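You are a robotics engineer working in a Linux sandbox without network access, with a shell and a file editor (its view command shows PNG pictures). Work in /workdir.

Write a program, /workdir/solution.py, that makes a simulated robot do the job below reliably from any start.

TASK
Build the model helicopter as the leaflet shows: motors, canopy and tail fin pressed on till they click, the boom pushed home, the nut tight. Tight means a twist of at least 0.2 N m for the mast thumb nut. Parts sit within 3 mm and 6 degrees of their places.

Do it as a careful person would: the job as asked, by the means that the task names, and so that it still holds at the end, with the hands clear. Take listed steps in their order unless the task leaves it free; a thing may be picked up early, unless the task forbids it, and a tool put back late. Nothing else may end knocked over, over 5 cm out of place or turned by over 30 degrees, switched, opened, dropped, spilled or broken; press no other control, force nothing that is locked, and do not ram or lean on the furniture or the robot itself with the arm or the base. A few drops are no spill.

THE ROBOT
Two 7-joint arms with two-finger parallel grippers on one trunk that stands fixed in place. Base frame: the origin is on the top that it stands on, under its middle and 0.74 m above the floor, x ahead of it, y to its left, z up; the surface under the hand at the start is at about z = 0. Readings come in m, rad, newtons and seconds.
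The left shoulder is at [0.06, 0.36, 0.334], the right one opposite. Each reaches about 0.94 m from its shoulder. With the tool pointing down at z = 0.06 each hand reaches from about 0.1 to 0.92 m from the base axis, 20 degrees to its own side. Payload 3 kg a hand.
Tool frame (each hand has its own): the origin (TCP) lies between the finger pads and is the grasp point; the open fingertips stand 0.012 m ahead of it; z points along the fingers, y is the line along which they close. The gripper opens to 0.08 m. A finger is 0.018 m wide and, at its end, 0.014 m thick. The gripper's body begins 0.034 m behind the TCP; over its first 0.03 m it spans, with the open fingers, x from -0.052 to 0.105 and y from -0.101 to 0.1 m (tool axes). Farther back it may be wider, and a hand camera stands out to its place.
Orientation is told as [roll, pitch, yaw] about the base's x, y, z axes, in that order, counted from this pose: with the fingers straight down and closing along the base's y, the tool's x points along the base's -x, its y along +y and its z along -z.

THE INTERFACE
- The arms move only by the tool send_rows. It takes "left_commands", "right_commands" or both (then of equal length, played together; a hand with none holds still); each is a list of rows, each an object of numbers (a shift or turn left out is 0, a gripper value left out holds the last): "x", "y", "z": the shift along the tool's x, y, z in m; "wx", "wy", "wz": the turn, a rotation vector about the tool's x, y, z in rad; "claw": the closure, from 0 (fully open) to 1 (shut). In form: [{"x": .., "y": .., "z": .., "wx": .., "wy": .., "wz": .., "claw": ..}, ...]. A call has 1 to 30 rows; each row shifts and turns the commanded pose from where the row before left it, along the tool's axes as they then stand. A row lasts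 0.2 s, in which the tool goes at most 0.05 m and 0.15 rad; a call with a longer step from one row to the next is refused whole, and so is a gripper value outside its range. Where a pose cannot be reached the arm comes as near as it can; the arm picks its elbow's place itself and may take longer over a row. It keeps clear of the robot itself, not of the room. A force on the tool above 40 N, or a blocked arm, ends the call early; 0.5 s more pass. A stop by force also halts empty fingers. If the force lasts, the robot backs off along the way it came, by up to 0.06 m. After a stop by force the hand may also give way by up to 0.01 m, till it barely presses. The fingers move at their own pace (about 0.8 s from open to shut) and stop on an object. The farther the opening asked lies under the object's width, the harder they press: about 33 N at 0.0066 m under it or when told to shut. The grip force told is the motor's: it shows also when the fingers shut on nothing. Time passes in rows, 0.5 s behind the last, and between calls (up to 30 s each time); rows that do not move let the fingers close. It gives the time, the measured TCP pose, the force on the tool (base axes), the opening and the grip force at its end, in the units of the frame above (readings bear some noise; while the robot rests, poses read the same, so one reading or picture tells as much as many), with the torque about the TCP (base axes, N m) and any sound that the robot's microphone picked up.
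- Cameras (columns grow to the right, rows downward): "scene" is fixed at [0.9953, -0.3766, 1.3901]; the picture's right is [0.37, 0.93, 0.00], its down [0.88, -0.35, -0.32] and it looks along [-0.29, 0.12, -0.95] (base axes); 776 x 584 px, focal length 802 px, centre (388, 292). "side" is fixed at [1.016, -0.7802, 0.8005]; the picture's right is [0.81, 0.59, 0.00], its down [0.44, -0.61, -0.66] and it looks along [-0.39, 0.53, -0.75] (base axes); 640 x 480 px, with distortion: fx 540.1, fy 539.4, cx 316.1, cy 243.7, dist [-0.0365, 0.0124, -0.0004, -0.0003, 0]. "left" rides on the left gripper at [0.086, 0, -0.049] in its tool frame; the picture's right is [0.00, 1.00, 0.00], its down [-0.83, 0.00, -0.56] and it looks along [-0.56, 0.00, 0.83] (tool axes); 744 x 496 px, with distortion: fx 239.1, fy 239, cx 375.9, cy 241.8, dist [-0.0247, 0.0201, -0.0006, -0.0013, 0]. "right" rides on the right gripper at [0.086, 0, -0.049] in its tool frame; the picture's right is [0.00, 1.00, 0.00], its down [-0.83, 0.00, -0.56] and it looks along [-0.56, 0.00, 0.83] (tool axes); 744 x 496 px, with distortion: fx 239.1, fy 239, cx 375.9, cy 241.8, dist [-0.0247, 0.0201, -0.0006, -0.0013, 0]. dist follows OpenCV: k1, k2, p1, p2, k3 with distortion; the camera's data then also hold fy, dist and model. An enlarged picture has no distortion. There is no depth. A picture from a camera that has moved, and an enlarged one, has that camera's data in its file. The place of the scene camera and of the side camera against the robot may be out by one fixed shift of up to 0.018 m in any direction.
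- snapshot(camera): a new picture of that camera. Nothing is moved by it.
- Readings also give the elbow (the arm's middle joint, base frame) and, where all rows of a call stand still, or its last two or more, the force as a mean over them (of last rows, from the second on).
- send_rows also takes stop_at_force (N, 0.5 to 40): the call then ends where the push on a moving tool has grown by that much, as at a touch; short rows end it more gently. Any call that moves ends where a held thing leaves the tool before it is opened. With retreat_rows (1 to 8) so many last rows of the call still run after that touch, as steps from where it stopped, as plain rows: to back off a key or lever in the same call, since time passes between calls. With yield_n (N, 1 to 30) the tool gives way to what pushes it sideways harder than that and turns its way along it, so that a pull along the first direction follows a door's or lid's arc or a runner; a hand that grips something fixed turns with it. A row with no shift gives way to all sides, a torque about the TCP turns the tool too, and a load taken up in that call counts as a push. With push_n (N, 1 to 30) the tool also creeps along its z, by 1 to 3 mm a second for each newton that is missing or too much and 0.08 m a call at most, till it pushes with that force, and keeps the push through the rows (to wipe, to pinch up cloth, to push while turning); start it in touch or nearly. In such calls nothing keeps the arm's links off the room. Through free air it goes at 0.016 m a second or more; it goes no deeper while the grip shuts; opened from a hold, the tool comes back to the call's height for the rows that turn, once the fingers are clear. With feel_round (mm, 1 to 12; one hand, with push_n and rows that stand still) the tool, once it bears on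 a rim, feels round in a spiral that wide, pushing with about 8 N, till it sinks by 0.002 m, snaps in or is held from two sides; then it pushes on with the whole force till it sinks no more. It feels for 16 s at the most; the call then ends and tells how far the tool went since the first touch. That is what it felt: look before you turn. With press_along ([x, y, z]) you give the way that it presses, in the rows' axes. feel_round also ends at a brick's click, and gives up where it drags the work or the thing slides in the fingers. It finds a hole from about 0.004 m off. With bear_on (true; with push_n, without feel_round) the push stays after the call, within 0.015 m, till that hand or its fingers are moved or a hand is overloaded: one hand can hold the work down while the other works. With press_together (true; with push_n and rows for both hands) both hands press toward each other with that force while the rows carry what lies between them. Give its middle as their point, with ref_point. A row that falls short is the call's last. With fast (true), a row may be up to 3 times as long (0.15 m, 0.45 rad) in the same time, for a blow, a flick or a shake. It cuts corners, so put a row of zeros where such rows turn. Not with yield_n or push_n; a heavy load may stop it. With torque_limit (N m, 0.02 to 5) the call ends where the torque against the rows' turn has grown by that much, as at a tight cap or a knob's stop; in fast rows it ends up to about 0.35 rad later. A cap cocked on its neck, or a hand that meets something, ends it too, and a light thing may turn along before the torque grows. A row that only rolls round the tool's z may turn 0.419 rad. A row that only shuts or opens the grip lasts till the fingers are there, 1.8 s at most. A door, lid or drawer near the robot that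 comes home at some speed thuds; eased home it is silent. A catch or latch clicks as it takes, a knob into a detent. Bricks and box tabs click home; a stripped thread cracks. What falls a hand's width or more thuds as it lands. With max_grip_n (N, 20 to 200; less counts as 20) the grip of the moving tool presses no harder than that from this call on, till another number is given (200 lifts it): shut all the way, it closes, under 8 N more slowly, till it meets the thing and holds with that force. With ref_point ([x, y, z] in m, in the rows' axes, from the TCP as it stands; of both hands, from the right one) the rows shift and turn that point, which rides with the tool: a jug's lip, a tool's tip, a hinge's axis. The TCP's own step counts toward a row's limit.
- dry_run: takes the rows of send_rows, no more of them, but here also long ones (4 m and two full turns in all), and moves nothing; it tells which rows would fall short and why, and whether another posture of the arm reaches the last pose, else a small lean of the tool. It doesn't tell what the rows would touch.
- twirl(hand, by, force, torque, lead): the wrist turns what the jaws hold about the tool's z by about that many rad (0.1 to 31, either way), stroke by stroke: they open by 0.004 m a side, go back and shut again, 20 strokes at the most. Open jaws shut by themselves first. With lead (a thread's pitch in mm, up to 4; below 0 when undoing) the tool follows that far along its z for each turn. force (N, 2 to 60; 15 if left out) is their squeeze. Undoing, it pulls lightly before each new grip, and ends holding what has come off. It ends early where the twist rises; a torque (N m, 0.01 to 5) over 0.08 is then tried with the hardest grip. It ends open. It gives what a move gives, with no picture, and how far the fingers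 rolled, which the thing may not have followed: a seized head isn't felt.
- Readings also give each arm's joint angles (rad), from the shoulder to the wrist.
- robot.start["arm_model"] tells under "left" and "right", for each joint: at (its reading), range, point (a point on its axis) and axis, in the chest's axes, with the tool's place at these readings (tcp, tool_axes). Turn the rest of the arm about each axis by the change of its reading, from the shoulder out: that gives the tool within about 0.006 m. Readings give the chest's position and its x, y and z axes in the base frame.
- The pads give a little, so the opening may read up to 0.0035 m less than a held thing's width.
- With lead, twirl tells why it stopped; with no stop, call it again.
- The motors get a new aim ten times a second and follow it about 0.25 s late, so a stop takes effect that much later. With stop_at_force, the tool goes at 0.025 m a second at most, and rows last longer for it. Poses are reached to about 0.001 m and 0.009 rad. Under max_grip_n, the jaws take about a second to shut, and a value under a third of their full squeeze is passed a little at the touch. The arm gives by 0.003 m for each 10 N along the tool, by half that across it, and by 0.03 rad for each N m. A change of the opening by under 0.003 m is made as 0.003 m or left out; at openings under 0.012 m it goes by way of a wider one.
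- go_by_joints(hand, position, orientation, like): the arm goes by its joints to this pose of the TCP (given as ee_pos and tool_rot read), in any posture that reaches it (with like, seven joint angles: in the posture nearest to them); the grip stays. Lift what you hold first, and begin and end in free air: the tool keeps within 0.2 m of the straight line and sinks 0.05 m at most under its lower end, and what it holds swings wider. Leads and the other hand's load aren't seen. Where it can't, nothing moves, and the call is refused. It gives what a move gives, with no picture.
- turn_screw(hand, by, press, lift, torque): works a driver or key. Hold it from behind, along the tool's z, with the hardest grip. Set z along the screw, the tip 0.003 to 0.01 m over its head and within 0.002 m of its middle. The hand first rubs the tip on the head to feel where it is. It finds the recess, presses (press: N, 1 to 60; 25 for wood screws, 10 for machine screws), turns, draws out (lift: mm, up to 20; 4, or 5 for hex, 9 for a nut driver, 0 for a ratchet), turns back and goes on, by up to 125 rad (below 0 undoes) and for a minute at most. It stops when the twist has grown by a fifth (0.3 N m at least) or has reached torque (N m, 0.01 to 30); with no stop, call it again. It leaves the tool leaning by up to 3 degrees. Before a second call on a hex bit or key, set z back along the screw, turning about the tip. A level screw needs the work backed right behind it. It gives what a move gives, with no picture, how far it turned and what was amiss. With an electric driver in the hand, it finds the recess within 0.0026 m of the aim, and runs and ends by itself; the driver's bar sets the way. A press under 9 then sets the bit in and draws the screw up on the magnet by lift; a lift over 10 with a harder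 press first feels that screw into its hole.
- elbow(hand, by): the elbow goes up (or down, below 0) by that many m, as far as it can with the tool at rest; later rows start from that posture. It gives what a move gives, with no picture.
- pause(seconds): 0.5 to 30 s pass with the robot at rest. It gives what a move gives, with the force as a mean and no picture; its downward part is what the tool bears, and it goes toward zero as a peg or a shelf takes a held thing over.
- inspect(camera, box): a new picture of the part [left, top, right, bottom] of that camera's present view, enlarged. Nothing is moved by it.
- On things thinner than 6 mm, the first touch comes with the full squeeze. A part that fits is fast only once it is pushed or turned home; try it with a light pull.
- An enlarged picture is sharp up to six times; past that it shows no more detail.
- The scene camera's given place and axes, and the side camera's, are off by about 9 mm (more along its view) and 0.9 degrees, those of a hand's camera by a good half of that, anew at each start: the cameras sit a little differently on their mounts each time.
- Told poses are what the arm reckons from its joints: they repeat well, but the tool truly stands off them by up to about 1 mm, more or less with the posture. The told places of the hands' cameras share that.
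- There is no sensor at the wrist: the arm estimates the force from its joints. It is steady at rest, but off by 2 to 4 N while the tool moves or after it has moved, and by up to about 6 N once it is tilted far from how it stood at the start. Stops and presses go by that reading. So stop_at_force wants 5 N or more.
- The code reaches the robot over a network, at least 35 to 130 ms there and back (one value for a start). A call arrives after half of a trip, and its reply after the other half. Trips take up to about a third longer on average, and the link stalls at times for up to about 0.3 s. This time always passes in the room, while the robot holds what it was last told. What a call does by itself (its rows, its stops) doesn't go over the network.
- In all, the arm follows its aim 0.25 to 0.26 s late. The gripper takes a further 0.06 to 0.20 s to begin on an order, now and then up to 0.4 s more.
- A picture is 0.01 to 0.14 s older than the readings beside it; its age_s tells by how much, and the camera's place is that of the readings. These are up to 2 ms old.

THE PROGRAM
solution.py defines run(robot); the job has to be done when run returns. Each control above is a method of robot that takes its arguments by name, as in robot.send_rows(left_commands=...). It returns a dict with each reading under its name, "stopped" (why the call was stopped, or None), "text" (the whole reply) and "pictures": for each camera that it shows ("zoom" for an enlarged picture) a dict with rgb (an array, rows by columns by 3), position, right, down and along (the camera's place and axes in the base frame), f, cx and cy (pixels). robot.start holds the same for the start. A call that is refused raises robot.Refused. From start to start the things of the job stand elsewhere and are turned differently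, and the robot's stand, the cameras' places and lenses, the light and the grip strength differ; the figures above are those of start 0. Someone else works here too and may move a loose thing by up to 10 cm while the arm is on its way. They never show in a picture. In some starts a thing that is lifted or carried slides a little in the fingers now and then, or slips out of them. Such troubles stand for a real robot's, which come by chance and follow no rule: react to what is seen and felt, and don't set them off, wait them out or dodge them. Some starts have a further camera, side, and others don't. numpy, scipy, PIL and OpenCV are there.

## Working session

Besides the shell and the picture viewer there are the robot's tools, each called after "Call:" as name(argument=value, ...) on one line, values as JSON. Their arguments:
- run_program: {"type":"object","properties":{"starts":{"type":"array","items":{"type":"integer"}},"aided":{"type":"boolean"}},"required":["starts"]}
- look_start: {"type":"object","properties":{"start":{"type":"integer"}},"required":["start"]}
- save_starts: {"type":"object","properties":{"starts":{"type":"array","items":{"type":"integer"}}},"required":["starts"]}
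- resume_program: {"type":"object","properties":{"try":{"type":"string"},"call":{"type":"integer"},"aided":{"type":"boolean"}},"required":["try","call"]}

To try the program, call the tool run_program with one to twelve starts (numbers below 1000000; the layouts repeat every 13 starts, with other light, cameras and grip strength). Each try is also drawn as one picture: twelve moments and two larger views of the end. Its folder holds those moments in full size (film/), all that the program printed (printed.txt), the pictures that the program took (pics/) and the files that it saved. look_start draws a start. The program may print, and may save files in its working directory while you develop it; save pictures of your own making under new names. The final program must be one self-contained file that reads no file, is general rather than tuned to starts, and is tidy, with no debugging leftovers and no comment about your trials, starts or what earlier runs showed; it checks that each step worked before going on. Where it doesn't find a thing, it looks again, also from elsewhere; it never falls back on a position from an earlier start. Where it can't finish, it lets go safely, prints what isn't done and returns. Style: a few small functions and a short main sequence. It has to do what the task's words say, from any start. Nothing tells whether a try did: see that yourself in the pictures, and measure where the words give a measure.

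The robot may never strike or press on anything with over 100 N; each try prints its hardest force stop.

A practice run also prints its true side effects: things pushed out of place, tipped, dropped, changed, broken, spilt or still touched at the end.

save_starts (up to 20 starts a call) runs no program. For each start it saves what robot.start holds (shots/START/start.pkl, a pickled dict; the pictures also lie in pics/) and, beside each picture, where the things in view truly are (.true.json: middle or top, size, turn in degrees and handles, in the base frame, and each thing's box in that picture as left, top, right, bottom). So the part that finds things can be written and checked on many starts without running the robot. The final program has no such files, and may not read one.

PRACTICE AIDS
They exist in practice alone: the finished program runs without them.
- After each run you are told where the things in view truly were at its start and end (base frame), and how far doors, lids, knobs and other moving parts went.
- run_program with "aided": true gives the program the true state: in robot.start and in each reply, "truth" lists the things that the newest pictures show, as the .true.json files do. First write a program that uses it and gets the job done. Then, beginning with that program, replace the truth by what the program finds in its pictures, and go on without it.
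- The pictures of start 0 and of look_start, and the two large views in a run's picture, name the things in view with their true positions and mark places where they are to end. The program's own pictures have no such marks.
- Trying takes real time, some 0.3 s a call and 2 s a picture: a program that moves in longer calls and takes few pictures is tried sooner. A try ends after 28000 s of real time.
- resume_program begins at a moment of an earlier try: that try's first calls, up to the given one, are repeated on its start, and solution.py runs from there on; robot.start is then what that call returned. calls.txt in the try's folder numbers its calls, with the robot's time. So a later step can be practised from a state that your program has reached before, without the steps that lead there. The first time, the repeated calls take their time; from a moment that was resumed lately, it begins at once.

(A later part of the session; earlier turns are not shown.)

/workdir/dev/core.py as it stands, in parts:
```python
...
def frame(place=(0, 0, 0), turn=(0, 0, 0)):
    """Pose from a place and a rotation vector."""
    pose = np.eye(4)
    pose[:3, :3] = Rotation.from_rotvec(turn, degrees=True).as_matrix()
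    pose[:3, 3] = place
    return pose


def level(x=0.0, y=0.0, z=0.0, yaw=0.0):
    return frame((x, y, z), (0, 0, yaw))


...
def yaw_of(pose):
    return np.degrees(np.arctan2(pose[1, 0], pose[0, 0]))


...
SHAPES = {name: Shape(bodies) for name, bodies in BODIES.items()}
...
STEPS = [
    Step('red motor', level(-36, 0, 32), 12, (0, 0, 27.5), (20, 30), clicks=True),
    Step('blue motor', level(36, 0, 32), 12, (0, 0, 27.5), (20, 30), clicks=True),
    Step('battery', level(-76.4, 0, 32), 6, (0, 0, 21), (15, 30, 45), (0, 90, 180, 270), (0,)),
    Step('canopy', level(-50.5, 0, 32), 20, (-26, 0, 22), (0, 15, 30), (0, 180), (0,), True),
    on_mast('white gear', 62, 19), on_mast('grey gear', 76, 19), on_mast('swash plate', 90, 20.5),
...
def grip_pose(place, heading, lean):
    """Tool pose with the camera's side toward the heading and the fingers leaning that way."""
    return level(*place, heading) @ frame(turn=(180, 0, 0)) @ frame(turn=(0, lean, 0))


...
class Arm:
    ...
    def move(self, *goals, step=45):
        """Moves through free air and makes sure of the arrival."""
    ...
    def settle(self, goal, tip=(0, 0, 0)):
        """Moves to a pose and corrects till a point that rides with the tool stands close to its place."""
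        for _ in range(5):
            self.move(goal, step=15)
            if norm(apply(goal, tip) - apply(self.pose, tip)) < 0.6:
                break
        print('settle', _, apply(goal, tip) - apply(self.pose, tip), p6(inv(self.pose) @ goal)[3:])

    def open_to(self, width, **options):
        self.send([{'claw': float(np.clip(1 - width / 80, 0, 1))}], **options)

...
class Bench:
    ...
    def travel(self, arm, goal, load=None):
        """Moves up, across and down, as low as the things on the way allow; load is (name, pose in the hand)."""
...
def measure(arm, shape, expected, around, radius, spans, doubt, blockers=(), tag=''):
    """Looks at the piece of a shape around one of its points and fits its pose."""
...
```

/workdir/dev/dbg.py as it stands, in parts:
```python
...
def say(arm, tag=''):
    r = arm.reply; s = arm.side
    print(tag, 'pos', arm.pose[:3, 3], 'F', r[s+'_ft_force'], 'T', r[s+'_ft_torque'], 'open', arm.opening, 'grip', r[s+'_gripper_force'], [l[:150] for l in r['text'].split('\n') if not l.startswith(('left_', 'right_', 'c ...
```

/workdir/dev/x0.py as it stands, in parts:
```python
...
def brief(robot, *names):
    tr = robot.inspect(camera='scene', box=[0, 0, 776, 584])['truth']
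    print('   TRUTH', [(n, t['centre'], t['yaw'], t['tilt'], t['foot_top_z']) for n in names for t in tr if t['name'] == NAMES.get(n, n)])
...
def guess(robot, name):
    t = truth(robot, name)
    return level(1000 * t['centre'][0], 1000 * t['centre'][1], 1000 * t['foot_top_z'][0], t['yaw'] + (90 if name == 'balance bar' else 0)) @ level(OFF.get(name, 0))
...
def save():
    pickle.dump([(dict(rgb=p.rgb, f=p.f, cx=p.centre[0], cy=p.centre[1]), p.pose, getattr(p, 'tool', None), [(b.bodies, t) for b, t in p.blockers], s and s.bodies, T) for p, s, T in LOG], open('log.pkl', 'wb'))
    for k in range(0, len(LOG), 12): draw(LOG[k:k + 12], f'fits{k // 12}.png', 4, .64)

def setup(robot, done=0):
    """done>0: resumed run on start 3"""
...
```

```bash
cd /workdir; cat src/c_see.py src/d_arm.py
```

```text
# ---------------------------------------------------------------- pictures

class Picture:
    """An undistorted picture from a camera at a known pose, with the things that block its view."""

    def __init__(self, data, pose, blockers=()):
        self.rgb, self.f, self.centre = data['rgb'], data['f'], np.array([data['cx'], data['cy']])
        self.pose, self.blockers = pose, list(blockers)
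        self.size = np.array(self.rgb.shape[1::-1])
        self.smooth = cv2.GaussianBlur(np.sqrt(self.rgb.astype(np.float32) + 10), (0, 0), 0.8)

    def project(self, points):
        seen = apply(inv(self.pose), points)
        return seen[..., :2] / seen[..., 2:].clip(1) * self.f + self.centre

    def sample(self, image, pixels):
        return cv2.remap(image, (pixels - 0.5).astype(np.float32), None, cv2.INTER_CUBIC,
                         borderMode=cv2.BORDER_REPLICATE)

    def edges(self, shape, pose):
        """The shape's edge points in view, their pixels and the edges' normals in the picture."""
        points, tangents = shape.outline(pose, self.pose[:3, 3], self.blockers)
        pixels = self.project(points)
        normals = unit(self.project(points + 0.1 * tangents) - pixels)[:, ::-1] * (-1, 1)
        inside = ((pixels > 4) & (pixels < self.size - 4)).all(1)
        return points[inside], pixels[inside], normals[inside]

    def misses(self, pixels, normals, reach):
        """How far along each normal the likeliest edge lies, in pixels; NaN where there is none."""
        steps = np.arange(-reach - 2, reach + 2.1, 0.5)
        line = pixels[:, None] + steps[:, None] * normals[:, None]
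        profile = sum(self.sample(self.smooth, line + k * normals[:, None, ::-1] * (-1, 1)) for k in (-1.5, 0, 1.5))
        slope, steps = norm(profile[:, 4:] - profile[:, :-4], axis=2) / 3, steps[3:-3]
        before, here, after = slope[:, :-2], slope[:, 1:-1], slope[:, 2:]
        merit = (here >= before) * (here > after) * (here > 0.35) * np.sqrt(here) * np.exp(-(steps / reach) ** 2)
        found = steps + 0.25 * (before - after) / np.minimum(before - 2 * here + after, -1e-6)
        return np.where(merit.max(1) > 0, found[np.arange(len(found)), merit.argmax(1)], np.nan)

    def agreement(self, shape, pose, shifts, slack):
        """For each shift of the pose, the share of the shape's edges that the picture shows within the slack."""
        points, _, normals = self.edges(shape, pose)
        if not len(points):
            return np.zeros(len(shifts))
        some = slice(None, None, len(points) // 200 + 1)
        pixels = self.project(points[some] + shifts[:, None])
        sector = np.round(np.arctan2(normals[some, 1], normals[some, 0]) / np.pi * 8).astype(int) % 8
        column, row = np.moveaxis(pixels.clip(0, self.size - 1).astype(int), -1, 0)
        radius = slack * self.f / apply(inv(self.pose), points)[:, 2].mean()
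        return self.edge_maps(max(1, round(radius)))[sector, row, column].mean(1)

    def edge_maps(self, radius):
        """Nearness to an edge, for each of eight directions."""
        maps = self.__dict__.setdefault('maps', {})
        if radius not in maps:
            dx, dy = (cv2.Sobel(self.smooth, cv2.CV_32F, *order, scale=0.25) for order in ((1, 0), (0, 1)))
            xx, xy, yy = (dx * dx).sum(2), (dx * dy).sum(2), (dy * dy).sum(2)
            strength, angle = np.sqrt(xx + yy), np.arctan2(2 * xy, xx - yy)
            edge = (strength > 0.5) & (strength > 1.2 * cv2.blur(strength, (5, 5)))
            away = [cv2.distanceTransform((~edge | (np.cos(angle - k * np.pi / 4) < 0.75)).astype(np.uint8),
                                          cv2.DIST_L2, 3) for k in range(8)]
            maps[radius] = np.exp(-0.5 * (np.minimum(away, 5 * radius) / radius) ** 2)
        return maps[radius]


def grid(spans, step):
    return np.array(list(itertools.product(*(np.arange(-(s // step), s // step + 1) * step for s in spans))), float)


def search(views, pose, spans, yaws=(0,), step=1.0):
    """The pose within the spans (along its own axes) whose edges the (picture, shape) views show best."""
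    shifts = grid(spans, step) @ pose[:3, :3].T
    scores = np.array([sum(picture.agreement(shape, pose @ level(yaw=yaw), shifts, 0.7 * step)
                           for picture, shape in views) for yaw in yaws])
    turn, shift = np.unravel_index(scores.argmax(), scores.shape)
    return frame(shifts[shift]) @ pose @ level(yaw=yaws[turn])


def refine(views, pose, expected, doubt):
    """Fits a pose to the edges in the views; doubt is how far each of its six values may stray from the expected.

    Returns the pose and the share of the edges that were found.
    """
    outlines = [(picture, *picture.edges(shape, pose)[::2]) for picture, shape in views]
    outlines = [(picture, apply(inv(pose), points), normals) for picture, points, normals in outlines if len(points)]
    if not outlines:
        return pose, 0.0
    for reach in (8, 6, 4, 3, 2, 2):
        slopes, misses = [], []
        for picture, points, normals in outlines:
            pixels, seen = picture.project(apply(pose, points)), inv(picture.pose) @ pose
            across = np.c_[normals * picture.f, -(normals * (pixels - picture.centre)).sum(1)]
            pull = across / apply(seen, points)[:, 2:] @ seen[:3, :3]
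            slopes.append(np.c_[pull, np.radians(np.cross(points, pull))])
            misses.append(picture.misses(pixels, normals, reach))
        misses = np.concatenate(misses)
        slope, miss = np.concatenate(slopes)[np.isfinite(misses)], misses[np.isfinite(misses)]
        back, trust, step = inv(pose) @ expected, 1 / np.square(doubt), np.zeros(6)
        for _ in range(8):
            weighted = slope.T * 0.2 / (1 + ((miss - slope @ step) / (0.25 * reach)) ** 2)
            step = np.linalg.solve(weighted @ slope + np.diag(trust),
                                   weighted @ miss + trust * np.r_[back[:3, 3], turn_of(back)])
        pose = pose @ frame(step[:3], step[3:])
    return pose, np.sum(np.abs(miss) < 1.2) / len(misses)


# ---------------------------------------------------------------- the arms

def grip_pose(place, heading, lean):
    """Tool pose with the camera's side toward the heading and the fingers leaning that way."""
    return level(*place, heading) @ frame(turn=(180, 0, 0)) @ frame(turn=(0, lean, 0))


def camera_pose(data):
    pose = frame(1000 * np.array(data['position']))
    pose[:3, :3] = Rotation.from_matrix(np.c_[data['right'], data['down'], data['along']]).as_matrix()
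    return pose


def rows_along(poses):
    steps = (inv(a) @ b for a, b in zip(poses, poses[1:]))
    return [dict(zip(('x', 'y', 'z', 'wx', 'wy', 'wz'), np.r_[s[:3, 3] / 1000, np.radians(turn_of(s))].tolist()))
            for s in steps]


class Arm:
    """One arm with its gripper and hand camera."""

    def __init__(self, robot, side):
        self.robot, self.side, self.reply = robot, side, robot.start
        self.lens = robot.start['pictures'][side]
        self.least_heading = -75 if side == 'left' else 25
        self.mount, self.correction = inv(self.pose) @ camera_pose(self.lens), np.eye(4)
        self.shoulder = 1000 * np.add(robot.start['arm_model'][side]['point'][0], robot.start['chest position'])
        self.aim, self.home, self.clicked = self.pose, self.pose, False

    @property
    def pose(self):
        pose = frame(1000 * np.array(self.reply[self.side + '_ee_pos']))
        pose[:3, :3] = Rotation.from_euler('xyz', self.reply[self.side + '_tool_rot']).as_matrix() * (-1, 1, -1)
        return pose

    @property
    def opening(self):
        return 1000 * self.reply[self.side + '_opening']

    def heading(self, pose):
        """The pose's heading, counted within the range through which this wrist can roll."""
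        return (np.degrees(np.arctan2(pose[0, 1], -pose[1, 1])) - self.least_heading) % 360 + self.least_heading

    def path(self, goals, step=45, swing_step=7.5):
        """Poses at most a row apart that lead from the present aim through the goals."""
        poses = [self.aim]
        for goal in goals:
            here = poses[-1]
            shift, swing = goal[:3, 3] - here[:3, 3], self.heading(goal) - self.heading(here)
            tilt = turn_of(inv(level(yaw=swing) @ here) @ goal)
            count = int(max(norm(shift) / step, np.hypot(swing, norm(tilt)) / swing_step)) + 1
            for share in np.arange(1, count + 1) / count:
                poses.append(level(*(here[:3, 3] + share * shift), share * swing) @ frame(-here[:3, 3]) @ here
                             @ frame(turn=share * tilt))
        return poses

    def reaches(self, *goals):
        reply = self.robot.dry_run(**{self.side + '_commands': rows_along(self.path(goals, 1000, 80))})
        if 'every row is in reach' not in reply['text']: print('DRY', reply['text'][:300])
        return 'every row is in reach' in reply['text']

    def send(self, rows, **options):
        """Plays rows and tells why they were stopped, if they were."""
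        for first in range(0, len(rows), 30):
            self.reply = self.robot.send_rows(**{self.side + '_commands': rows[first:first + 30]}, **options)
            self.clicked |= 'snap' in self.reply['text'] or 'click' in self.reply['text']
            if self.reply['stopped']:
                self.aim = self.pose
                return self.reply['stopped']

    def follow(self, *goals, step=45, **options):
        rows, self.aim = rows_along(self.path(goals, step)), goals[-1]
        return self.send(rows, **options)

    def catch_up(self):
        """Draws the aim toward the measured pose, and tells how far the two were apart."""
        miss = inv(self.aim) @ self.pose
        apart = max(norm(miss[:3, 3]), 2 * norm(turn_of(miss)))
        gain = 1 if apart > 2.5 else 0.6
        self.aim = self.aim @ frame(gain * miss[:3, 3], gain * turn_of(miss))
        return apart

    def move(self, *goals, step=45):
        """Moves through free air and makes sure of the arrival."""
        for _ in range(3):
            stopped = self.follow(*goals, step=step)
            apart, goals = self.catch_up(), goals[-1:]
            if not stopped and apart < 2.5:
                return
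            print('MISS', stopped, apart)
            if stopped or apart > 25:
                break
        raise Trouble(f'the {self.side} arm did not get where it should ({stopped or "out of reach"})')

    def settle(self, goal, tip=(0, 0, 0)):
        """Moves to a pose and corrects till a point that rides with the tool stands close to its place."""
        for _ in range(5):
            self.move(goal, step=15)
            if norm(apply(goal, tip) - apply(self.pose, tip)) < 0.6:
                break
        print('settle', _, apply(goal, tip) - apply(self.pose, tip), p6(inv(self.pose) @ goal)[3:])

    def open_to(self, width, **options):
        self.send([{'claw': float(np.clip(1 - width / 80, 0, 1))}], **options)

    def look(self, points, margin=8):
        """An enlarged picture of the points."""
        size, f = np.array(self.lens['rgb'].shape[1::-1]), self.lens['f']
        seen = apply(inv(self.pose @ self.mount @ self.correction), points)
        pixels = seen[:, :2] / seen[:, 2:].clip(20) * f + (self.lens['cx'], self.lens['cy'])
        low, high = pixels.min(0), pixels.max(0)
        half = size / 2 * np.clip(((high - low + 2 * margin * f / seen[:, 2].clip(20).min()) / size).max(), 1 / 6, 1)
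        middle = np.clip((low + high) / 2, half, size - half)
        window = np.r_[middle - half, middle + half].round().astype(int).tolist()
        data = self.robot.inspect(camera=self.side, box=window)['pictures']['zoom']
        tool = camera_pose(data) @ inv(self.mount)
        picture = Picture(data, camera_pose(data) @ self.correction, [(Shape(fingers(self.opening), 20), tool)])
        picture.tool = tool
        return picture

    def calibrate(self):
        """Finds how the camera sits on its mount from pictures of the fingers."""
        views = []
        for width in (12, 44, 80):
            self.open_to(width)
            shape = Shape(fingers(self.opening))
            picture = self.look(apply(self.pose, shape.points), 12)
            picture.pose, picture.blockers = CAMERA, []
            views.append((picture, shape))
        pose = search(views, np.eye(4), (14, 14, 14), step=2.0)
        pose = search(views, pose, (2, 2, 2), step=0.5)
        pose, share = refine(views, pose, pose, (5, 5, 5, 1, 1, 1))
        self.correction = inv(self.mount) @ inv(pose) @ CAMERA
        print('CAL', self.side, share, self.correction[:3, 3], turn_of(self.correction))
        return views
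```

```bash
cd /workdir; cat src/e_plan.py src/f_work.py; cat dev/x0.py dev/dbg.py dev/mk.sh
```

```text
# ---------------------------------------------------------------- the bench

BODY = Shape(HAND, 20)


@functools.cache
def jaws(opening):
    return Shape(fingers(opening), 20)


class Bench:
    """What is known of the board and of the things on it."""

    def __init__(self, robot):
        self.robot, self.arms = robot, [Arm(robot, side) for side in ('left', 'right')]
        self.loose, self.fitted = {}, {}
        self.mat = self.rear = None

    def poses(self):
        return {**self.loose, **{name: self.loose['chassis'] @ seat for name, seat in self.fitted.items()}}

    def model(self):
        """The shape of the helicopter as far as it is built."""
        return Shape(BODIES['chassis'] + [apply(seat, body) for name, seat in self.fitted.items() for body in BODIES[name]])

    def obstacles(self, without=()):
        """Points on the parts, and on a slope behind the board that stands for the leaflet."""
        slope = [(self.rear - 5 - 0.5 * z, y, z) for y in range(-700, 400, 12) for z in range(0, 280, 12)]
        return np.concatenate([slope] + [apply(pose, SHAPES[name].points[::3])
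                                         for name, pose in self.poses().items() if name not in without])

    def room(self, shape, pose, obstacles):
        """The gap between a shape and the obstacles or the mat."""
        corners = np.concatenate([body.reshape(-1, 3) for body in shape.bodies])
        near = apply(inv(pose), obstacles)
        near = near[((near > corners.min(0) - 30) & (near < corners.max(0) + 30)).all(1)]
        return min(shape.distance(near) if len(near) else 30, apply(pose, corners)[:, 2].min() - self.mat)

    def awkwardness(self, arm, pose, opening, obstacles):
        """Grows as the hand nears other things, the end of the arm's reach or the end of the wrist's roll."""
        body, tips = self.room(BODY, pose, obstacles), self.room(jaws(round(opening)), pose, obstacles)
        if body < 1.5 or tips < 0.3:
            return np.inf
        wrist = apply(pose, (0, 0, -207)) - arm.shoulder
        roll = arm.heading(pose) - np.degrees(np.arctan2(wrist[1], wrist[0])) - 160
        return (np.exp(-body / 8) * 4 + np.exp(-tips / 3) + np.exp((norm(wrist) - 700) / 40) + (roll / 140) ** 4)

    def plan(self, step, arms):
        """The arm, its pose against the part, and the part's seat that make the step least awkward."""
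        start, seat = self.loose[step.name], self.loose['chassis'] @ step.seat
        obstacles, options = self.obstacles([step.name]), []
        for arm, lean in itertools.product(arms, step.leans):
            grips = {heading: grip_pose(step.hold, heading, lean) for heading in ANY}
            raised = level(z=max(0, step.depth - step.hold[2] - 90))
            taking = {h: self.awkwardness(arm, start @ grips[h], width_of(step.name, grips[h]) + 14, obstacles)
                      for h in step.headings}
            giving = {h: self.awkwardness(arm, raised @ seat @ grips[h], width_of(step.name, grips[h]) + 8, obstacles)
                      for h in {(h + turn) % 360 for h in step.headings for turn in step.turns}}
            for h, turn in itertools.product(step.headings, step.turns):
                swing = abs(arm.heading(start @ grips[h]) - arm.heading(seat @ grips[(h + turn) % 360]))
                options.append((taking[h] + giving[(h + turn) % 360] + swing / 500, arm, grips[h], turn))
        for cost, arm, grip, turn in sorted(options, key=lambda option: option[0])[:40]:
            take, give = start @ grip, seat @ level(yaw=turn) @ grip
            if cost < np.inf and arm.reaches(level(z=150) @ take, take, level(z=150) @ take, level(z=150) @ give, give):
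                print('PLAN', step.name, arm.side, 'cost %.2f' % cost, 'take', round(arm.heading(take)), 'give', round(arm.heading(give)), 'lean', round(np.degrees(np.arccos(-grip[2, 2]))))
                return arm, grip, step.seat @ level(yaw=turn)
        raise Trouble(f'no way to take the {step.name}')

    def travel(self, arm, goal, load=None):
        """Moves up, across and down, as low as the things on the way allow; load is (name, pose in the hand)."""
        obstacles = self.obstacles(load[:1] if load else ())
        carried = [(BODY, np.eye(4)), (jaws(round(arm.opening)), np.eye(4))]
        carried += [(SHAPES[load[0]], load[1])] if load else []
        for height in (60, 90, 130, 180, 230, 280):
            way = [level(z=max(0, height - pose[2, 3])) @ pose for pose in (arm.aim, goal)]
            poses = arm.path(way, 15)[len(arm.path(way[:1], 15)) - 1:]
            if all(self.room(shape, pose @ offset, obstacles) > 10 for pose in poses for shape, offset in carried):
                break
        print('travel', height)
        arm.move(*way, goal)


# ---------------------------------------------------------------- the work

def measure(arm, shape, expected, around, radius, spans, doubt, blockers=(), tag=''):
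    """Looks at the piece of a shape around one of its points and fits its pose."""
    picture = arm.look(apply(expected, shape.points[norm(shape.points - around, axis=1) < radius]))
    picture.blockers += blockers
    views = [(picture, shape)]
    pose, share = refine(views, search(views, expected, spans, step=max(0.5, max(spans) / 12)), expected, doubt)
    print('measure', tag, 'share %.2f' % share, 'diff', p6(inv(expected) @ pose), 'at', pose[:3, 3])
    LOG.append((picture, shape, pose))
    return pose, share, picture.tool


def take(bench, step, arm, grip):
    name, width = step.name, width_of(step.name, grip)
    arm.open_to(width + 14)
    bench.travel(arm, level(z=40) @ bench.loose[name] @ grip)
    pose, share, _ = measure(arm, SHAPES[name], bench.loose[name], step.hold, 70, (6, 6, 0), (3, 3, 1, .1, .1, 3), tag=name)
    pose = level(*pose[:3, 3], yaw_of(pose))
    arm.move(level(z=10) @ pose @ grip, step=15)
    arm.settle(pose @ grip)
    arm.open_to(0); say(arm, 'closed %.1f' % width)
    del bench.loose[name]
    held = inv(arm.pose) @ pose
    arm.move(level(z=30) @ arm.aim, step=15)
    return held


def in_hand(arm, step, grip, held):
    """The held part's pose against the tool."""
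    pads = level(*step.hold, np.degrees(np.arctan2(grip[0, 1], -grip[1, 1])))
    shape = Shape([apply(inv(pads), body) for body in BODIES[step.name]])
    pose, share, tool = measure(arm, shape, arm.pose @ inv(grip) @ pads, (0, 0, 0), 200 if step.name == 'boom' else 70, (4, 0, 2), (2, .2, 1, .3, 2, 2), tag='in hand')
    return inv(tool) @ pose @ inv(pads)


def way_in(step):
    return np.array((-1, 0, 0) if step.name == 'boom' else (0, 0, -1))


def place(bench, step, arm, grip, seat, held):
    def tool_at(gap):
        return bench.loose['chassis'] @ frame(-way_in(step) * gap) @ seat @ inv(held)
    heading = np.radians(arm.heading(tool_at(0)))
    back = 45 if 'gear' in step.name else 30
    aside = level(-back * np.cos(heading), -back * np.sin(heading), 15)
    if step.name == 'boom': aside = level(25, 0, 25)
    bench.travel(arm, aside @ tool_at(step.depth + 10), (step.name, held))
    held = in_hand(arm, step, grip, held)
    blockers, model = [(SHAPES[step.name], arm.pose @ held)], bench.model()
    entry = seat[:3, 3] - way_in(step) * step.depth
    chassis, share, _ = measure(arm, model, bench.loose['chassis'], (0, 0, 30), 100, (8, 8, 0), (3, 3, 1, .2, .2, 2), blockers, 'chassis')
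    chassis = level(*chassis[:3, 3], yaw_of(chassis))
    chassis, share, _ = measure(arm, model, chassis, entry, 25, (1, 1, 0), (1, 1, .1, .01, .01, .01), blockers, 'entry')
    bench.loose['chassis'] = chassis
    arm.move(tool_at(step.depth + 10), step=15)
    arm.settle(tool_at(step.depth + 3), held[:3, 3])
    print('seat', tool_at(0)[:3, 3])
    lowest = max(0, step.depth - step.hold[2] - 90)
    stopped = arm.follow(tool_at(max(step.depth - 8, 2)), step=1, stop_at_force=9); say(arm, 'entry')
    along = tool_at(0)[:3, :3].T @ bench.loose['chassis'][:3, :3] @ way_in(step)
    if stopped:
        arm.send([{}] * 10, push_n=10, press_along=along.tolist(), feel_round=2.5); say(arm, 'feel')
    elif step.depth > 10:
        stopped = arm.follow(tool_at(max(lowest, 2)), step=4, stop_at_force=12); say(arm, 'slide')
    return held, along, lowest, stopped


def fit(bench, step, arms):
    arm, grip, seat = bench.plan(step, arms)
    held = take(bench, step, arm, grip)
    held, along, lowest, stopped = place(bench, step, arm, grip, seat, held)
    if not lowest:
        arm.send([{}] * 10, push_n=30 if step.clicks else 8, press_along=along.tolist()); say(arm, 'pressed')
        arm.send([{}] * 6, push_n=1, press_along=along.tolist()); say(arm, 'unloaded')
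        arm.aim = arm.pose
    brief(bench.robot, step.name, 'chassis')
    arm.open_to(arm.opening + 9); say(arm, 'opened')
    bench.fitted[step.name] = seat
    arm.move(level(z=step.depth + 25) @ arm.aim, step=20)
    brief(bench.robot, step.name, 'chassis')


NAMES = {'chassis': 'helicopter chassis', 'battery': 'flight battery', 'canopy': 'helicopter canopy', 'white gear': 'white main gear', 'grey gear': 'grey main gear',
         'sleeve': 'mast sleeve', 'boom': 'tail boom', 'fin': 'tail fin', 'nut': 'mast thumb nut'}
OFF = {'chassis': 11, 'canopy': 42, 'boom': -95, 'fin': -6}
LOG = []
def brief(robot, *names):
    tr = robot.inspect(camera='scene', box=[0, 0, 776, 584])['truth']
    print('   TRUTH', [(n, t['centre'], t['yaw'], t['tilt'], t['foot_top_z']) for n in names for t in tr if t['name'] == NAMES.get(n, n)])
def truth(robot, name):
    tr = robot.inspect(camera='scene', box=[0, 0, 776, 584])['truth']
    t = [t for t in tr if t['name'] == NAMES.get(name, name)]
    return t[0] if t else None
def guess(robot, name):
    t = truth(robot, name)
    return level(1000 * t['centre'][0], 1000 * t['centre'][1], 1000 * t['foot_top_z'][0], t['yaw'] + (90 if name == 'balance bar' else 0)) @ level(OFF.get(name, 0))
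def shove(arm, vec, force, step=1.0, tag=''):
    stop = arm.follow(frame(vec) @ arm.aim, step=step, stop_at_force=force)
    say(arm, 'shove ' + tag + str(vec)); return stop
def save():
    pickle.dump([(dict(rgb=p.rgb, f=p.f, cx=p.centre[0], cy=p.centre[1]), p.pose, getattr(p, 'tool', None), [(b.bodies, t) for b, t in p.blockers], s and s.bodies, T) for p, s, T in LOG], open('log.pkl', 'wb'))
    for k in range(0, len(LOG), 12): draw(LOG[k:k + 12], f'fits{k // 12}.png', 4, .64)

def setup(robot, done=0):
    """done>0: resumed run on start 3"""
    if done:
        lens = dict(rgb=np.zeros((496, 744, 3)), f=239.1, cx=375.9, cy=241.8, position=[0,0,0], right=[1,0,0], down=[0,1,0], along=[0,0,1])
        robot.start['pictures'] = dict(left=lens, right=lens)
        robot.start['arm_model'] = dict(left=dict(point=[[.06, .36, 0]]), right=dict(point=[[.06, -.36, 0]]))
    b = Bench(robot); L, R = b.arms
    if done:
        L.mount = frame((0, 0, .7)) @ CAMERA; R.mount = CAMERA
        R.correction = frame((.99, 1.38, 0), (0, -.23, -.05)); L.correction = inv(L.mount) @ CAMERA @ frame((-3.27, 4.57, -6.13), (-.15, -.13, -.31))
    tr = robot.inspect(camera='scene', box=[0, 0, 776, 584])['truth']
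    class Once:
        def inspect(s, **k): return dict(truth=tr)
    b.loose = {k: guess(Once(), k) for k in SHAPES if k not in [s.name for s in STEPS[:done]]}
    b.fitted = {s.name: s.seat @ level(yaw=s.turns[0]) for s in STEPS[:done]}
    b.mat = 9; b.rear = b.loose['chassis'][0, 3] - 135 - 30
    L.park, R.park = grip_pose((450, 420, 330), 180, 0), grip_pose((400, -620, 330), 180, 0)
    return b, L, R
def park(arm): arm.move(level(z=max(0, 300 - arm.aim[2, 3])) @ arm.aim, arm.park)

import pickle
np.set_printoptions(suppress=True, precision=2, linewidth=160)
def p6(T): return np.r_[T[:3, 3], turn_of(T)]
def draw(items, out, cols=2, sc=1.0):
    ims = {}
    for pic, shape, pose in items:
        im = ims.setdefault(id(pic), cv2.resize(pic.rgb, None, fx=sc, fy=sc, interpolation=cv2.INTER_AREA if sc < 1 else cv2.INTER_CUBIC))
        if shape is None: continue
        for u in pic.edges(shape, pose)[1] * sc - 0.5:
            cv2.circle(im, (int(u[0]*16), int(u[1]*16)), 10, (255,0,255), -1, cv2.LINE_AA, 4)
    ims = list(ims.values()); h = max(i.shape[0] for i in ims); w = max(i.shape[1] for i in ims)
    W = np.zeros((h*((len(ims)+cols-1)//cols), w*cols, 3), np.uint8)
    for k, i in enumerate(ims): W[(k//cols)*h:(k//cols)*h+i.shape[0], (k%cols)*w:(k%cols)*w+i.shape[1]] = i
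    cv2.imwrite(out, W[..., ::-1])
def say(arm, tag=''):
    r = arm.reply; s = arm.side
    print(tag, 'pos', arm.pose[:3, 3], 'F', r[s+'_ft_force'], 'T', r[s+'_ft_torque'], 'open', arm.opening, 'grip', r[s+'_gripper_force'], [l[:150] for l in r['text'].split('\n') if not l.startswith(('left_', 'right_', 'chest', 'clock', 'left joints', 'right joints'))])
#!/bin/bash
# usage: mk.sh experiment.py
cd /workdir; cat src/a_geo.py src/b_models.py src/c_see.py src/d_arm.py src/e_plan.py src/f_work.py > dev/core.py; cat dev/core.py dev/dbg.py "$@" > solution.py; python3 -c "import ast;ast.parse(open('/workdir/solution.py').read())"
```

```bash
cd /workdir; for i in 4 5 6 7 8 9; do echo "=== x$i"; cat dev/x$i.py; done; cat runs/016_start3/printed.txt | cut -c1-420; ls shots shots/0 shots/0/pics
```

```text
=== x4
def run(robot):
    b, L, R = setup(robot, 2)
    say(R, 'start')
    along = R.pose[:3, :3].T @ (0, 0, -1)
    R.send([{}] * 10, push_n=10, press_along=along.tolist(), feel_round=2.5); say(R, 'feel')
    print(R.reply['clock'], truth(robot, 'battery'), truth(robot, 'chassis'))
    R.aim = R.pose
    R.open_to(33); say(R, 'opened')
    R.move(level(z=30) @ R.aim)
    try:
        del b.loose['battery']; b.fitted['battery'] = STEPS[2].seat
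        for st in STEPS[3:4]:
            print('=====', st.name); fit(b, st, [R])
    except Trouble as t:
        print('TROUBLE', t)
    save()
=== x5
def run(robot):
    b, L, R = setup(robot, 4)
    try:
        park(R)
        for st, arm in zip(STEPS[4:7], (L, L, R)):
            if arm is R: park(L)
            print('=====', st.name); fit(b, st, [arm])
        park(R)
    except Trouble as t:
        print('TROUBLE', t)
    save()
=== x6
def steady(b, arm, force=25):
    grip = b.loose['chassis'] @ STEPS[3].seat @ grip_pose((-24, 0, 22), 0, 42)
    arm.open_to(70)
    b.travel(arm, level(z=50) @ grip)
    ch, share, _ = measure(arm, b.model(), b.loose['chassis'], (0, 0, 30), 130, (8, 8, 0), (3, 3, 1, .2, .2, 2), (), 'chassis')
    b.loose['chassis'] = level(*ch[:3, 3], yaw_of(ch))
    grip = b.loose['chassis'] @ STEPS[3].seat @ grip_pose((-24, 0, 22), 0, 42)
    arm.settle(grip); arm.open_to(0); say(arm, 'steady')
    out = unit((grip[:3, 3] - arm.shoulder) * (1, 1, 0))
    arm.send([{}] * 8, push_n=force, press_along=(grip[:3, :3].T @ unit(np.array((0, 0, -1)) - .18 * out)).tolist(), bear_on=True); say(arm, 'bear')
    brief(b.robot, 'chassis', 'canopy')
def run(robot):
    b, L, R = setup(robot, 7)
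    try:
        st = STEPS[7]
        arm, grip, seat = b.plan(st, [L])
        held = take(b, st, arm, grip); brief(robot, 'boom')
        steady(b, R)
        held, along, lowest, stopped = place(b, st, arm, grip, seat, held)
        brief(robot, 'boom', 'chassis')
        arm.send([{}] * 10, push_n=30, press_along=along.tolist()); say(arm, 'pressed'); R.reply = arm.reply; say(R, 'right')
        brief(robot, 'boom', 'chassis', 'canopy')
    except Trouble as t:
        print('TROUBLE', t)
    save()
=== x7
def run(robot):
    b, L, R = setup(robot, 8)
    try:
        L.open_to(22); say(L, 'opened'); R.reply = L.reply; say(R, 'right')
        L.move(level(z=40) @ L.aim); R.reply = L.reply; say(R, 'right')
        b.loose['chassis'] = guess(robot, 'chassis')
        st = STEPS[8]
        arm, grip, seat = b.plan(st._replace(leans=(20,)), [L])
        held = take(b, st, arm, grip); brief(robot, 'fin')
        held, along, lowest, stopped = place(b, st, arm, grip, seat, held)
        brief(robot, 'fin', 'boom', 'chassis')
        for f in (8, 14, 20, 26, 30):
            arm.send([{}] * 6, push_n=f, press_along=along.tolist()); say(arm, 'pressed'); R.reply = arm.reply; say(R, 'right')
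            brief(robot, 'fin', 'boom', 'chassis')
            if 'snap' in arm.reply['text']: break
        L.aim = L.pose; L.open_to(24); say(L, 'opened'); L.move(level(z=60) @ L.aim)
        R.reply = L.reply; R.aim = R.pose; R.open_to(60); say(R, 'opened'); R.move(level(z=60) @ R.aim)
        brief(robot, 'fin', 'boom', 'chassis')
        park(L)
    except Trouble as t:
        print('TROUBLE', t)
    save()
=== x8
def run(robot):
    b, L, R = setup(robot, 9)
    try:
        for st in STEPS[9:13]:
            print('=====', st.name); fit(b, st, [R])
        brief(robot, 'black rotor', 'yellow rotor', 'balance bar', 'sleeve')
        st = STEPS[13]
        arm, grip, seat = b.plan(st, [R])
        held = take(b, st, arm, grip); brief(robot, 'nut')
        st = st._replace(seat=level(z=187), depth=2)
        held, along, lowest, stopped = place(b, st, arm, grip, level(z=11) @ seat, held)
        brief(robot, 'nut', 'chassis')
    except Trouble as t:
        print('TROUBLE', t)
    save()
=== x9
def run(robot):
    b, L, R = setup(robot, 13)
    R.follow(level(1.2, 0, 0) @ R.aim); say(R)
    R.follow(level(z=-14) @ R.aim, step=1, stop_at_force=7); say(R, 'down')
    brief(robot, 'nut', 'chassis', 'balance bar')
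    for i in range(4):
        R.reply = robot.twirl(hand='right', by=6.28, lead=1.0, torque=0.25); print(R.reply['text'].split('chest axes')[-1][60:], R.reply['clock']); say(R, 'twirl')
        print(R.reply['right_tool_rot'])
        brief(robot, 'nut', 'chassis', 'balance bar', 'yellow rotor')
 pos [ 565.7 -206.5  211.3] F [0.1, 0.1, 0.9] T [-0.15, -0.05, 0.05] open 20.8 grip 43.0 ['stops so far: 1, the hardest at 80 N']
down pos [ 566.9 -206.3  203.8] F [-0.6, 0.5, 2.7] T [-0.03, -0.07, 0.09] open 20.8 grip 43.2 ['stops so far: 1, the hardest at 80 N', "stopped in row 13 (right hand): the force on the tool changed by as much as was asked; the commanded pose now lies on the row's line, as far along as "]
   TRUTH [('nut', [0.568, -0.206, 0.202], 90.0, 0, [0.192, 0.212]), ('chassis', [0.568, -0.217, 0.104], 90.0, 0, [0.009, 0.198]), ('balance bar', [0.568, -0.206, 0.177], 90.0, 0, [0.17, 0.184])]
so far: 1, the hardest at 80 N
fingers rolled: 6.283
strokes: 4 487.3
twirl pos [ 567.  -206.3  203.9] F [-0.8, 0.0, 0.4] T [-0.12, -0.22, -0.09] open 32.9 grip 0.1 ['stops so far: 1, the hardest at 80 N', 'fingers rolled: 6.283', 'strokes: 4']
[-0.007, -0.018, 0.263]
   TRUTH [('nut', [0.568, -0.206, 0.201], 90.0, 0, [0.191, 0.211]), ('chassis', [0.568, -0.217, 0.104], 90.0, 0, [0.009, 0.198]), ('balance bar', [0.569, -0.206, 0.177], 90.0, 0, [0.17, 0.184]), ('yellow rotor', [0.569, -0.206, 0.162], -88.0, 0, [0.154, 0.17])]
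so far: 1, the hardest at 80 N
fingers rolled: 6.283
strokes: 4 516.3
twirl pos [ 566.9 -206.8  203.3] F [0.2, 2.1, 0.0] T [-0.12, -0.05, -0.07] open 32.9 grip 0.0 ['stops so far: 1, the hardest at 80 N', 'fingers rolled: 6.283', 'strokes: 4']
[-0.014, -0.017, 0.267]
   TRUTH [('nut', [0.569, -0.207, 0.2], 90.0, 0, [0.19, 0.21]), ('chassis', [0.569, -0.218, 0.104], 89.0, 0, [0.009, 0.198]), ('balance bar', [0.569, -0.207, 0.177], 89.0, 0, [0.17, 0.184]), ('yellow rotor', [0.569, -0.207, 0.162], -89.0, 0, [0.154, 0.17])]
so far: 1, the hardest at 80 N
fingers rolled: 6.283
strokes: 4 544.2
twirl pos [ 566.9 -207.9  202.8] F [1.2, 0.8, 0.7] T [-0.1, 0.03, -0.07] open 32.9 grip 0.0 ['stops so far: 1, the hardest at 80 N', 'fingers rolled: 6.283', 'strokes: 4']
[-0.014, -0.018, 0.272]
   TRUTH [('nut', [0.57, -0.208, 0.199], 91.0, 0, [0.189, 0.209]), ('chassis', [0.57, -0.219, 0.104], 87.0, 0, [0.009, 0.198]), ('balance bar', [0.571, -0.208, 0.177], 86.0, 0, [0.17, 0.184]), ('yellow rotor', [0.571, -0.208, 0.162], -91.0, 0, [0.154, 0.17])]
so far: 1, the hardest at 80 N
fingers rolled: 6.283
strokes: 4 572.5
twirl pos [ 567.4 -208.9  203.5] F [-1.1, -0.3, -0.1] T [0.18, -0.16, -0.03] open 32.9 grip 0.1 ['stops so far: 1, the hardest at 80 N', 'fingers rolled: 6.283', 'strokes: 4']
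[-0.021, -0.019, 0.27]
   TRUTH [('nut', [0.571, -0.211, 0.198], 91.0, 0, [0.188, 0.208]), ('chassis', [0.57, -0.222, 0.104], 83.0, 0, [0.009, 0.198]), ('balance bar', [0.571, -0.211, 0.177], 83.0, 0, [0.17, 0.184]), ('yellow rotor', [0.571, -0.211, 0.162], -95.0, 0, [0.154, 0.17])]
shots:
0
1
10
11
12
2
3
4
5
6
7
8
9

shots/0:
pics
start.pkl

shots/0/pics:
000_left.json
000_left.png
000_left.true.json
000_right.json
000_right.png
000_right.true.json
000_scene.json
000_scene.png
000_scene.true.json
000_side.json
000_side.png
000_side.true.json
```

View /workdir/start0/pics/000_scene.png

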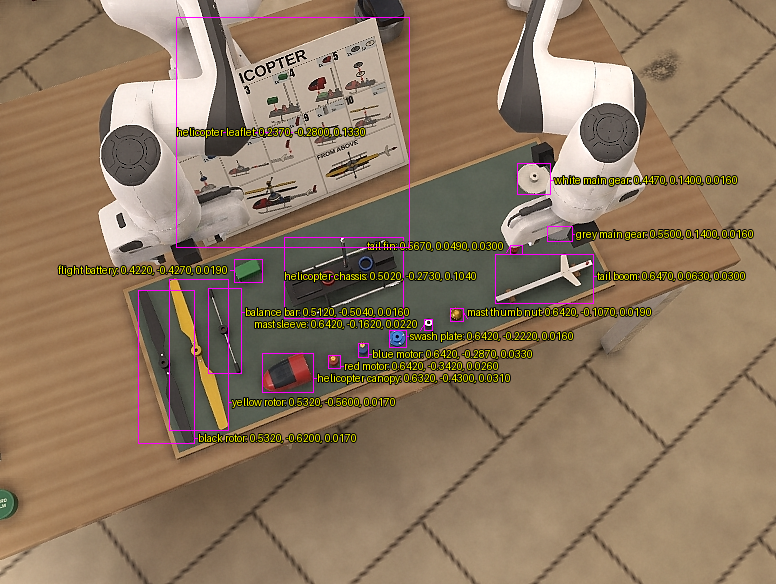

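View /workdir/start0/pics/000_left.png

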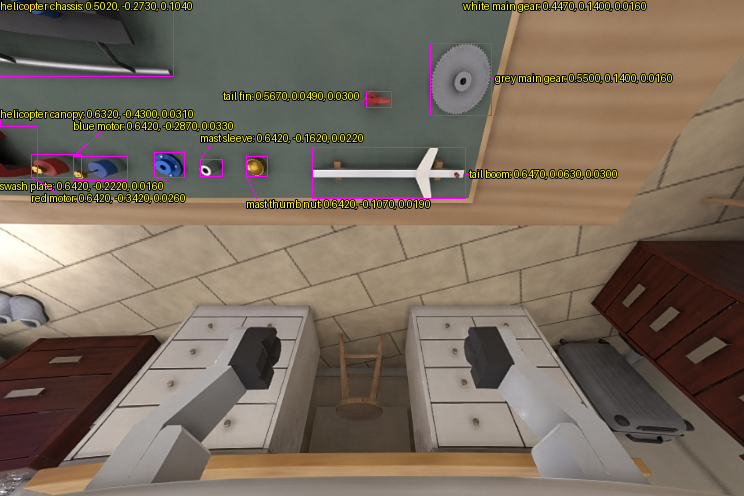

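```bash
cd /workdir; tail -5 runs/016_start3/calls.txt | cut -c1-200; ls runs/016_start3; cat > dev/x10.py <<'EOF'
def run(robot):
    b, L, R = setup(robot, 14)
    brief(robot, 'nut', 'chassis', 'balance bar', 'yellow rotor', 'black rotor', 'fin', 'boom')
    try:
        R.move(level(z=40) @ R.aim)
        fin = b.loose['chassis'] @ STEPS[8].seat @ frame((0, 0, -2))
        L.open_to(34)
        grip = grip_pose(STEPS[8].hold, 0, 0)
        b.travel(L, level(z=50) @ fin @ grip)
        fin, share, _ = measure(L, SHAPES['fin'], fin, (0, 0, 10), 70, (6, 6, 0), (3, 3, 1, .1, .1, 3), tag='fin')
        fin = level(*fin[:3, 3], yaw_of(fin))
        L.settle(fin @ grip); L.open_to(0, max_grip_n=20); say(L, 'held')
        brief(robot, 'nut', 'chassis', 'balance bar', 'yellow rotor', 'black rotor', 'fin', 'boom')
        R.reply = L.reply
        nut = guess(robot, 'nut')
        g = grip_pose((0, 0, 13.5), 180, 0)
        nut = level(*nut[:3, 3])
        R.move(level(z=25) @ nut @ g)
        nut, share, _ = measure(R, SHAPES['nut'], nut, (0, 0, 10), 70, (6, 6, 0), (3, 3, .2, .1, .1, .1), tag='nut')
        R.settle(level(*nut[:3, 3]) @ g); say(R, 'at nut')
        for i in range(7):
            R.reply = robot.twirl(hand='right', by=6.28, lead=1.0, torque=0.25); print(R.reply['clock'], R.reply['stopped']); say(R, 'twirl'); L.reply = R.reply; say(L, 'left')
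            print(R.reply['right_tool_rot'])
            brief(robot, 'nut', 'chassis', 'balance bar', 'yellow rotor', 'black rotor', 'fin')
            if 'rolled: 6.28' not in R.reply['text']: print(R.reply['text']); break
    except Trouble as t:
        print('TROUBLE', t)
    save()
EOF
dev/mk.sh dev/x0.py dev/x10.py
```

```text
380 516.4 s inspect
381 544.2 s twirl
382 544.3 s inspect
383 572.5 s twirl
384 572.6 s inspect
calls.txt
film
film.png
pics
printed.txt
solution.py
```

Call:
resume_program(try="016_start3", call=384, aided=true)

```text
start 3: the program ran to its end; ended at 655 s after 21 calls; force stops 0; side effects: kh fin is still touched; picture: runs/017_start3/film.png
truly, at the start (base frame, m): helicopter chassis middle [0.56, -0.211, 0.104], turned 90.0 degrees; flight battery middle [0.48, -0.365, 0.019], turned 94.0 degrees; white main gear middle [0.505, 0.202, 0.016], turned 90.0 degrees; grey main gear middle [0.608, 0.202, 0.016], turned 90.0 degrees; swash plate middle [0.7, -0.16, 0.016], turned 90.0 degrees; mast sleeve middle [0.7, -0.1, 0.022], turned 90.0 degrees; black rotor middle [0.59, -0.558, 0.017], turned -180.0 degrees; yellow rotor middle [0.59, -0.498, 0.017], turned -180.0 degrees; balance bar middle [0.57, -0.442, 0.016], turned 90.0 degrees; tail boom middle [0.705, 0.125, 0.03], turned 90.0 degrees; red motor middle [0.7, -0.28, 0.026], turned 90.0 degrees; blue motor middle [0.7, -0.225, 0.033], turned 90.0 degrees; helicopter canopy middle [0.69, -0.368, 0.031], turned 90.0 degrees; mast thumb nut middle [0.7, -0.045, 0.019], turned 90.0 degrees; tail fin middle [0.625, 0.111, 0.03], turned 90.0 degrees; helicopter project board middle [0.59, -0.17, 0.011], turned 90.0 degrees
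truly, at the end (base frame, m): helicopter chassis middle [0.569, -0.222, 0.104], turned 82.0 degrees; flight battery middle [0.56, -0.288, 0.051], turned 82.0 degrees; white main gear middle [0.571, -0.211, 0.078], turned -24.0 degrees; grey main gear middle [0.571, -0.211, 0.092], turned 156.0 degrees; swash plate middle [0.571, -0.211, 0.105], turned 82.0 degrees; mast sleeve middle [0.571, -0.211, 0.141], turned 83.0 degrees; black rotor middle [0.571, -0.211, 0.12], turned -91.0 degrees; yellow rotor middle [0.571, -0.211, 0.162], turned -95.0 degrees; balance bar middle [0.571, -0.211, 0.177], turned 82.0 degrees; tail boom middle [0.592, -0.062, 0.053], turned 82.0 degrees; red motor middle [0.566, -0.247, 0.059], turned 113.0 degrees; blue motor middle [0.576, -0.175, 0.065], turned -144.0 degrees; helicopter canopy middle [0.558, -0.303, 0.063], turned 82.0 degrees; mast thumb nut middle [0.571, -0.211, 0.196], turned 92.0 degrees; tail fin middle [0.604, 0.029, 0.074], turned 81.0 degrees; helicopter project board middle [0.59, -0.17, 0.011], turned 90.0 degrees
 'fingers rolled: 6.283', 'strokes: 3']
left pos [603.3  22.3  67.7] F [-0.2, -0.8, -4.0] T [0.14, -0.07, 0.13] open 13.299999999999999 grip 17.5 ['stops so far: 1, the hardest at 80 N', 'fingers rolled: 6.283', 'strokes: 3']
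[-0.005, -0.009, 0.009]
   TRUTH [('nut', [0.571, -0.211, 0.196], 103.0, 0, [0.186, 0.206]), ('chassis', [0.57, -0.222, 0.104], 82.0, 0, [0.009, 0.198]), ('balance bar', [0.571, -0.211, 0.177], 82.0, 0, [0.17, 0.184]), ('yellow rotor', [0.572, -0.211, 0.162], -95.0, 0, [0.154, 0.17]), ('black rotor', [0.572, -0.211, 0.12], -91.0, 0, [0.112, 0.128]), ('fin', [0.604, 0.029, 0.074], 81.0, 1, [0.053, 0.095])]
654.5 the twist at the wrist rose to the torque asked for
twirl pos [ 570.2 -210.8  199.7] F [0.8, 0.7, 0.7] T [0.0, 0.1, 0.01] open 32.9 grip 0.1 ['stops so far: 1, the hardest at 80 N', 'fingers rolled: 0.035', 'strokes: 2', 'stopped: the twist at the wrist rose to the torque asked for']
left pos [603.2  22.3  67.7] F [-0.9, -0.9, -3.2] T [0.15, -0.15, 0.02] open 13.299999999999999 grip 17.1 ['stops so far: 1, the hardest at 80 N', 'fingers rolled: 0.035', 'strokes: 2', 'stopped: the twist at the wrist rose to the torque asked for']
[-0.004, -0.009, -0.25]
   TRUTH [('nut', [0.571, -0.211, 0.196], 92.0, 0, [0.186, 0.206]), ('chassis', [0.569, -0.222, 0.104], 82.0, 0, [0.009, 0.198]), ('balance bar', [0.571, -0.211, 0.177], 82.0, 0, [0.17, 0.184]), ('yellow rotor', [0.571, -0.211, 0.162], -95.0, 0, [0.154, 0.17]), ('black rotor', [0.571, -0.211, 0.12], -91.0, 0, [0.112, 0.128]), ('fin', [0.604, 0.029, 0.074], 81.0, 1, [0.053, 0.095])]
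clock: 654.5
left_ee_pos: [0.6032, 0.0223, 0.0677]
left_tool_rot: [0.004, 0.0, -1.73]
left_ft_force: [-0.9, -0.9, -3.2]
left_mean force: [-0.99, -0.9, -3.2]
left_ft_torque: [0.15, -0.15, 0.02]
left_opening: 0.0133
left_gripper_force: 17.1
left_joint angles: [0.431, 0.656, 0.129, 1.855, -0.134, 0.634, -1.087]
left_elbow: [0.29, 0.243, 0.5339]
right_ee_pos: [0.5702, -0.2108, 0.1997]
right_tool_rot: [-0.004, -0.009, -0.25]
right_ft_force: [0.8, 0.7, 0.7]
right_mean force: [0.84, 0.72, 0.58]
right_ft_torque: [0.0, 0.1, 0.01]
right_opening: 0.0329
right_gripper_force: 0.1
right_joint angles: [0.176, 0.134, 0.11, 2.274, -0.035, 0.728, 0.56]
right_elbow: [0.1801, -0.329, 0.636]
chest position: [-0.0, -0.0001, 0.3341]
chest axes: [[1.0, 0.0, 0.0], [0.0, 1.0, 0.0], [0.0, 0.0, 1.0]]
stops so far: 1, the hardest at 80 N
fingers rolled: 0.035
strokes: 2
stopped: the twist at the wrist rose to the torque asked for
```

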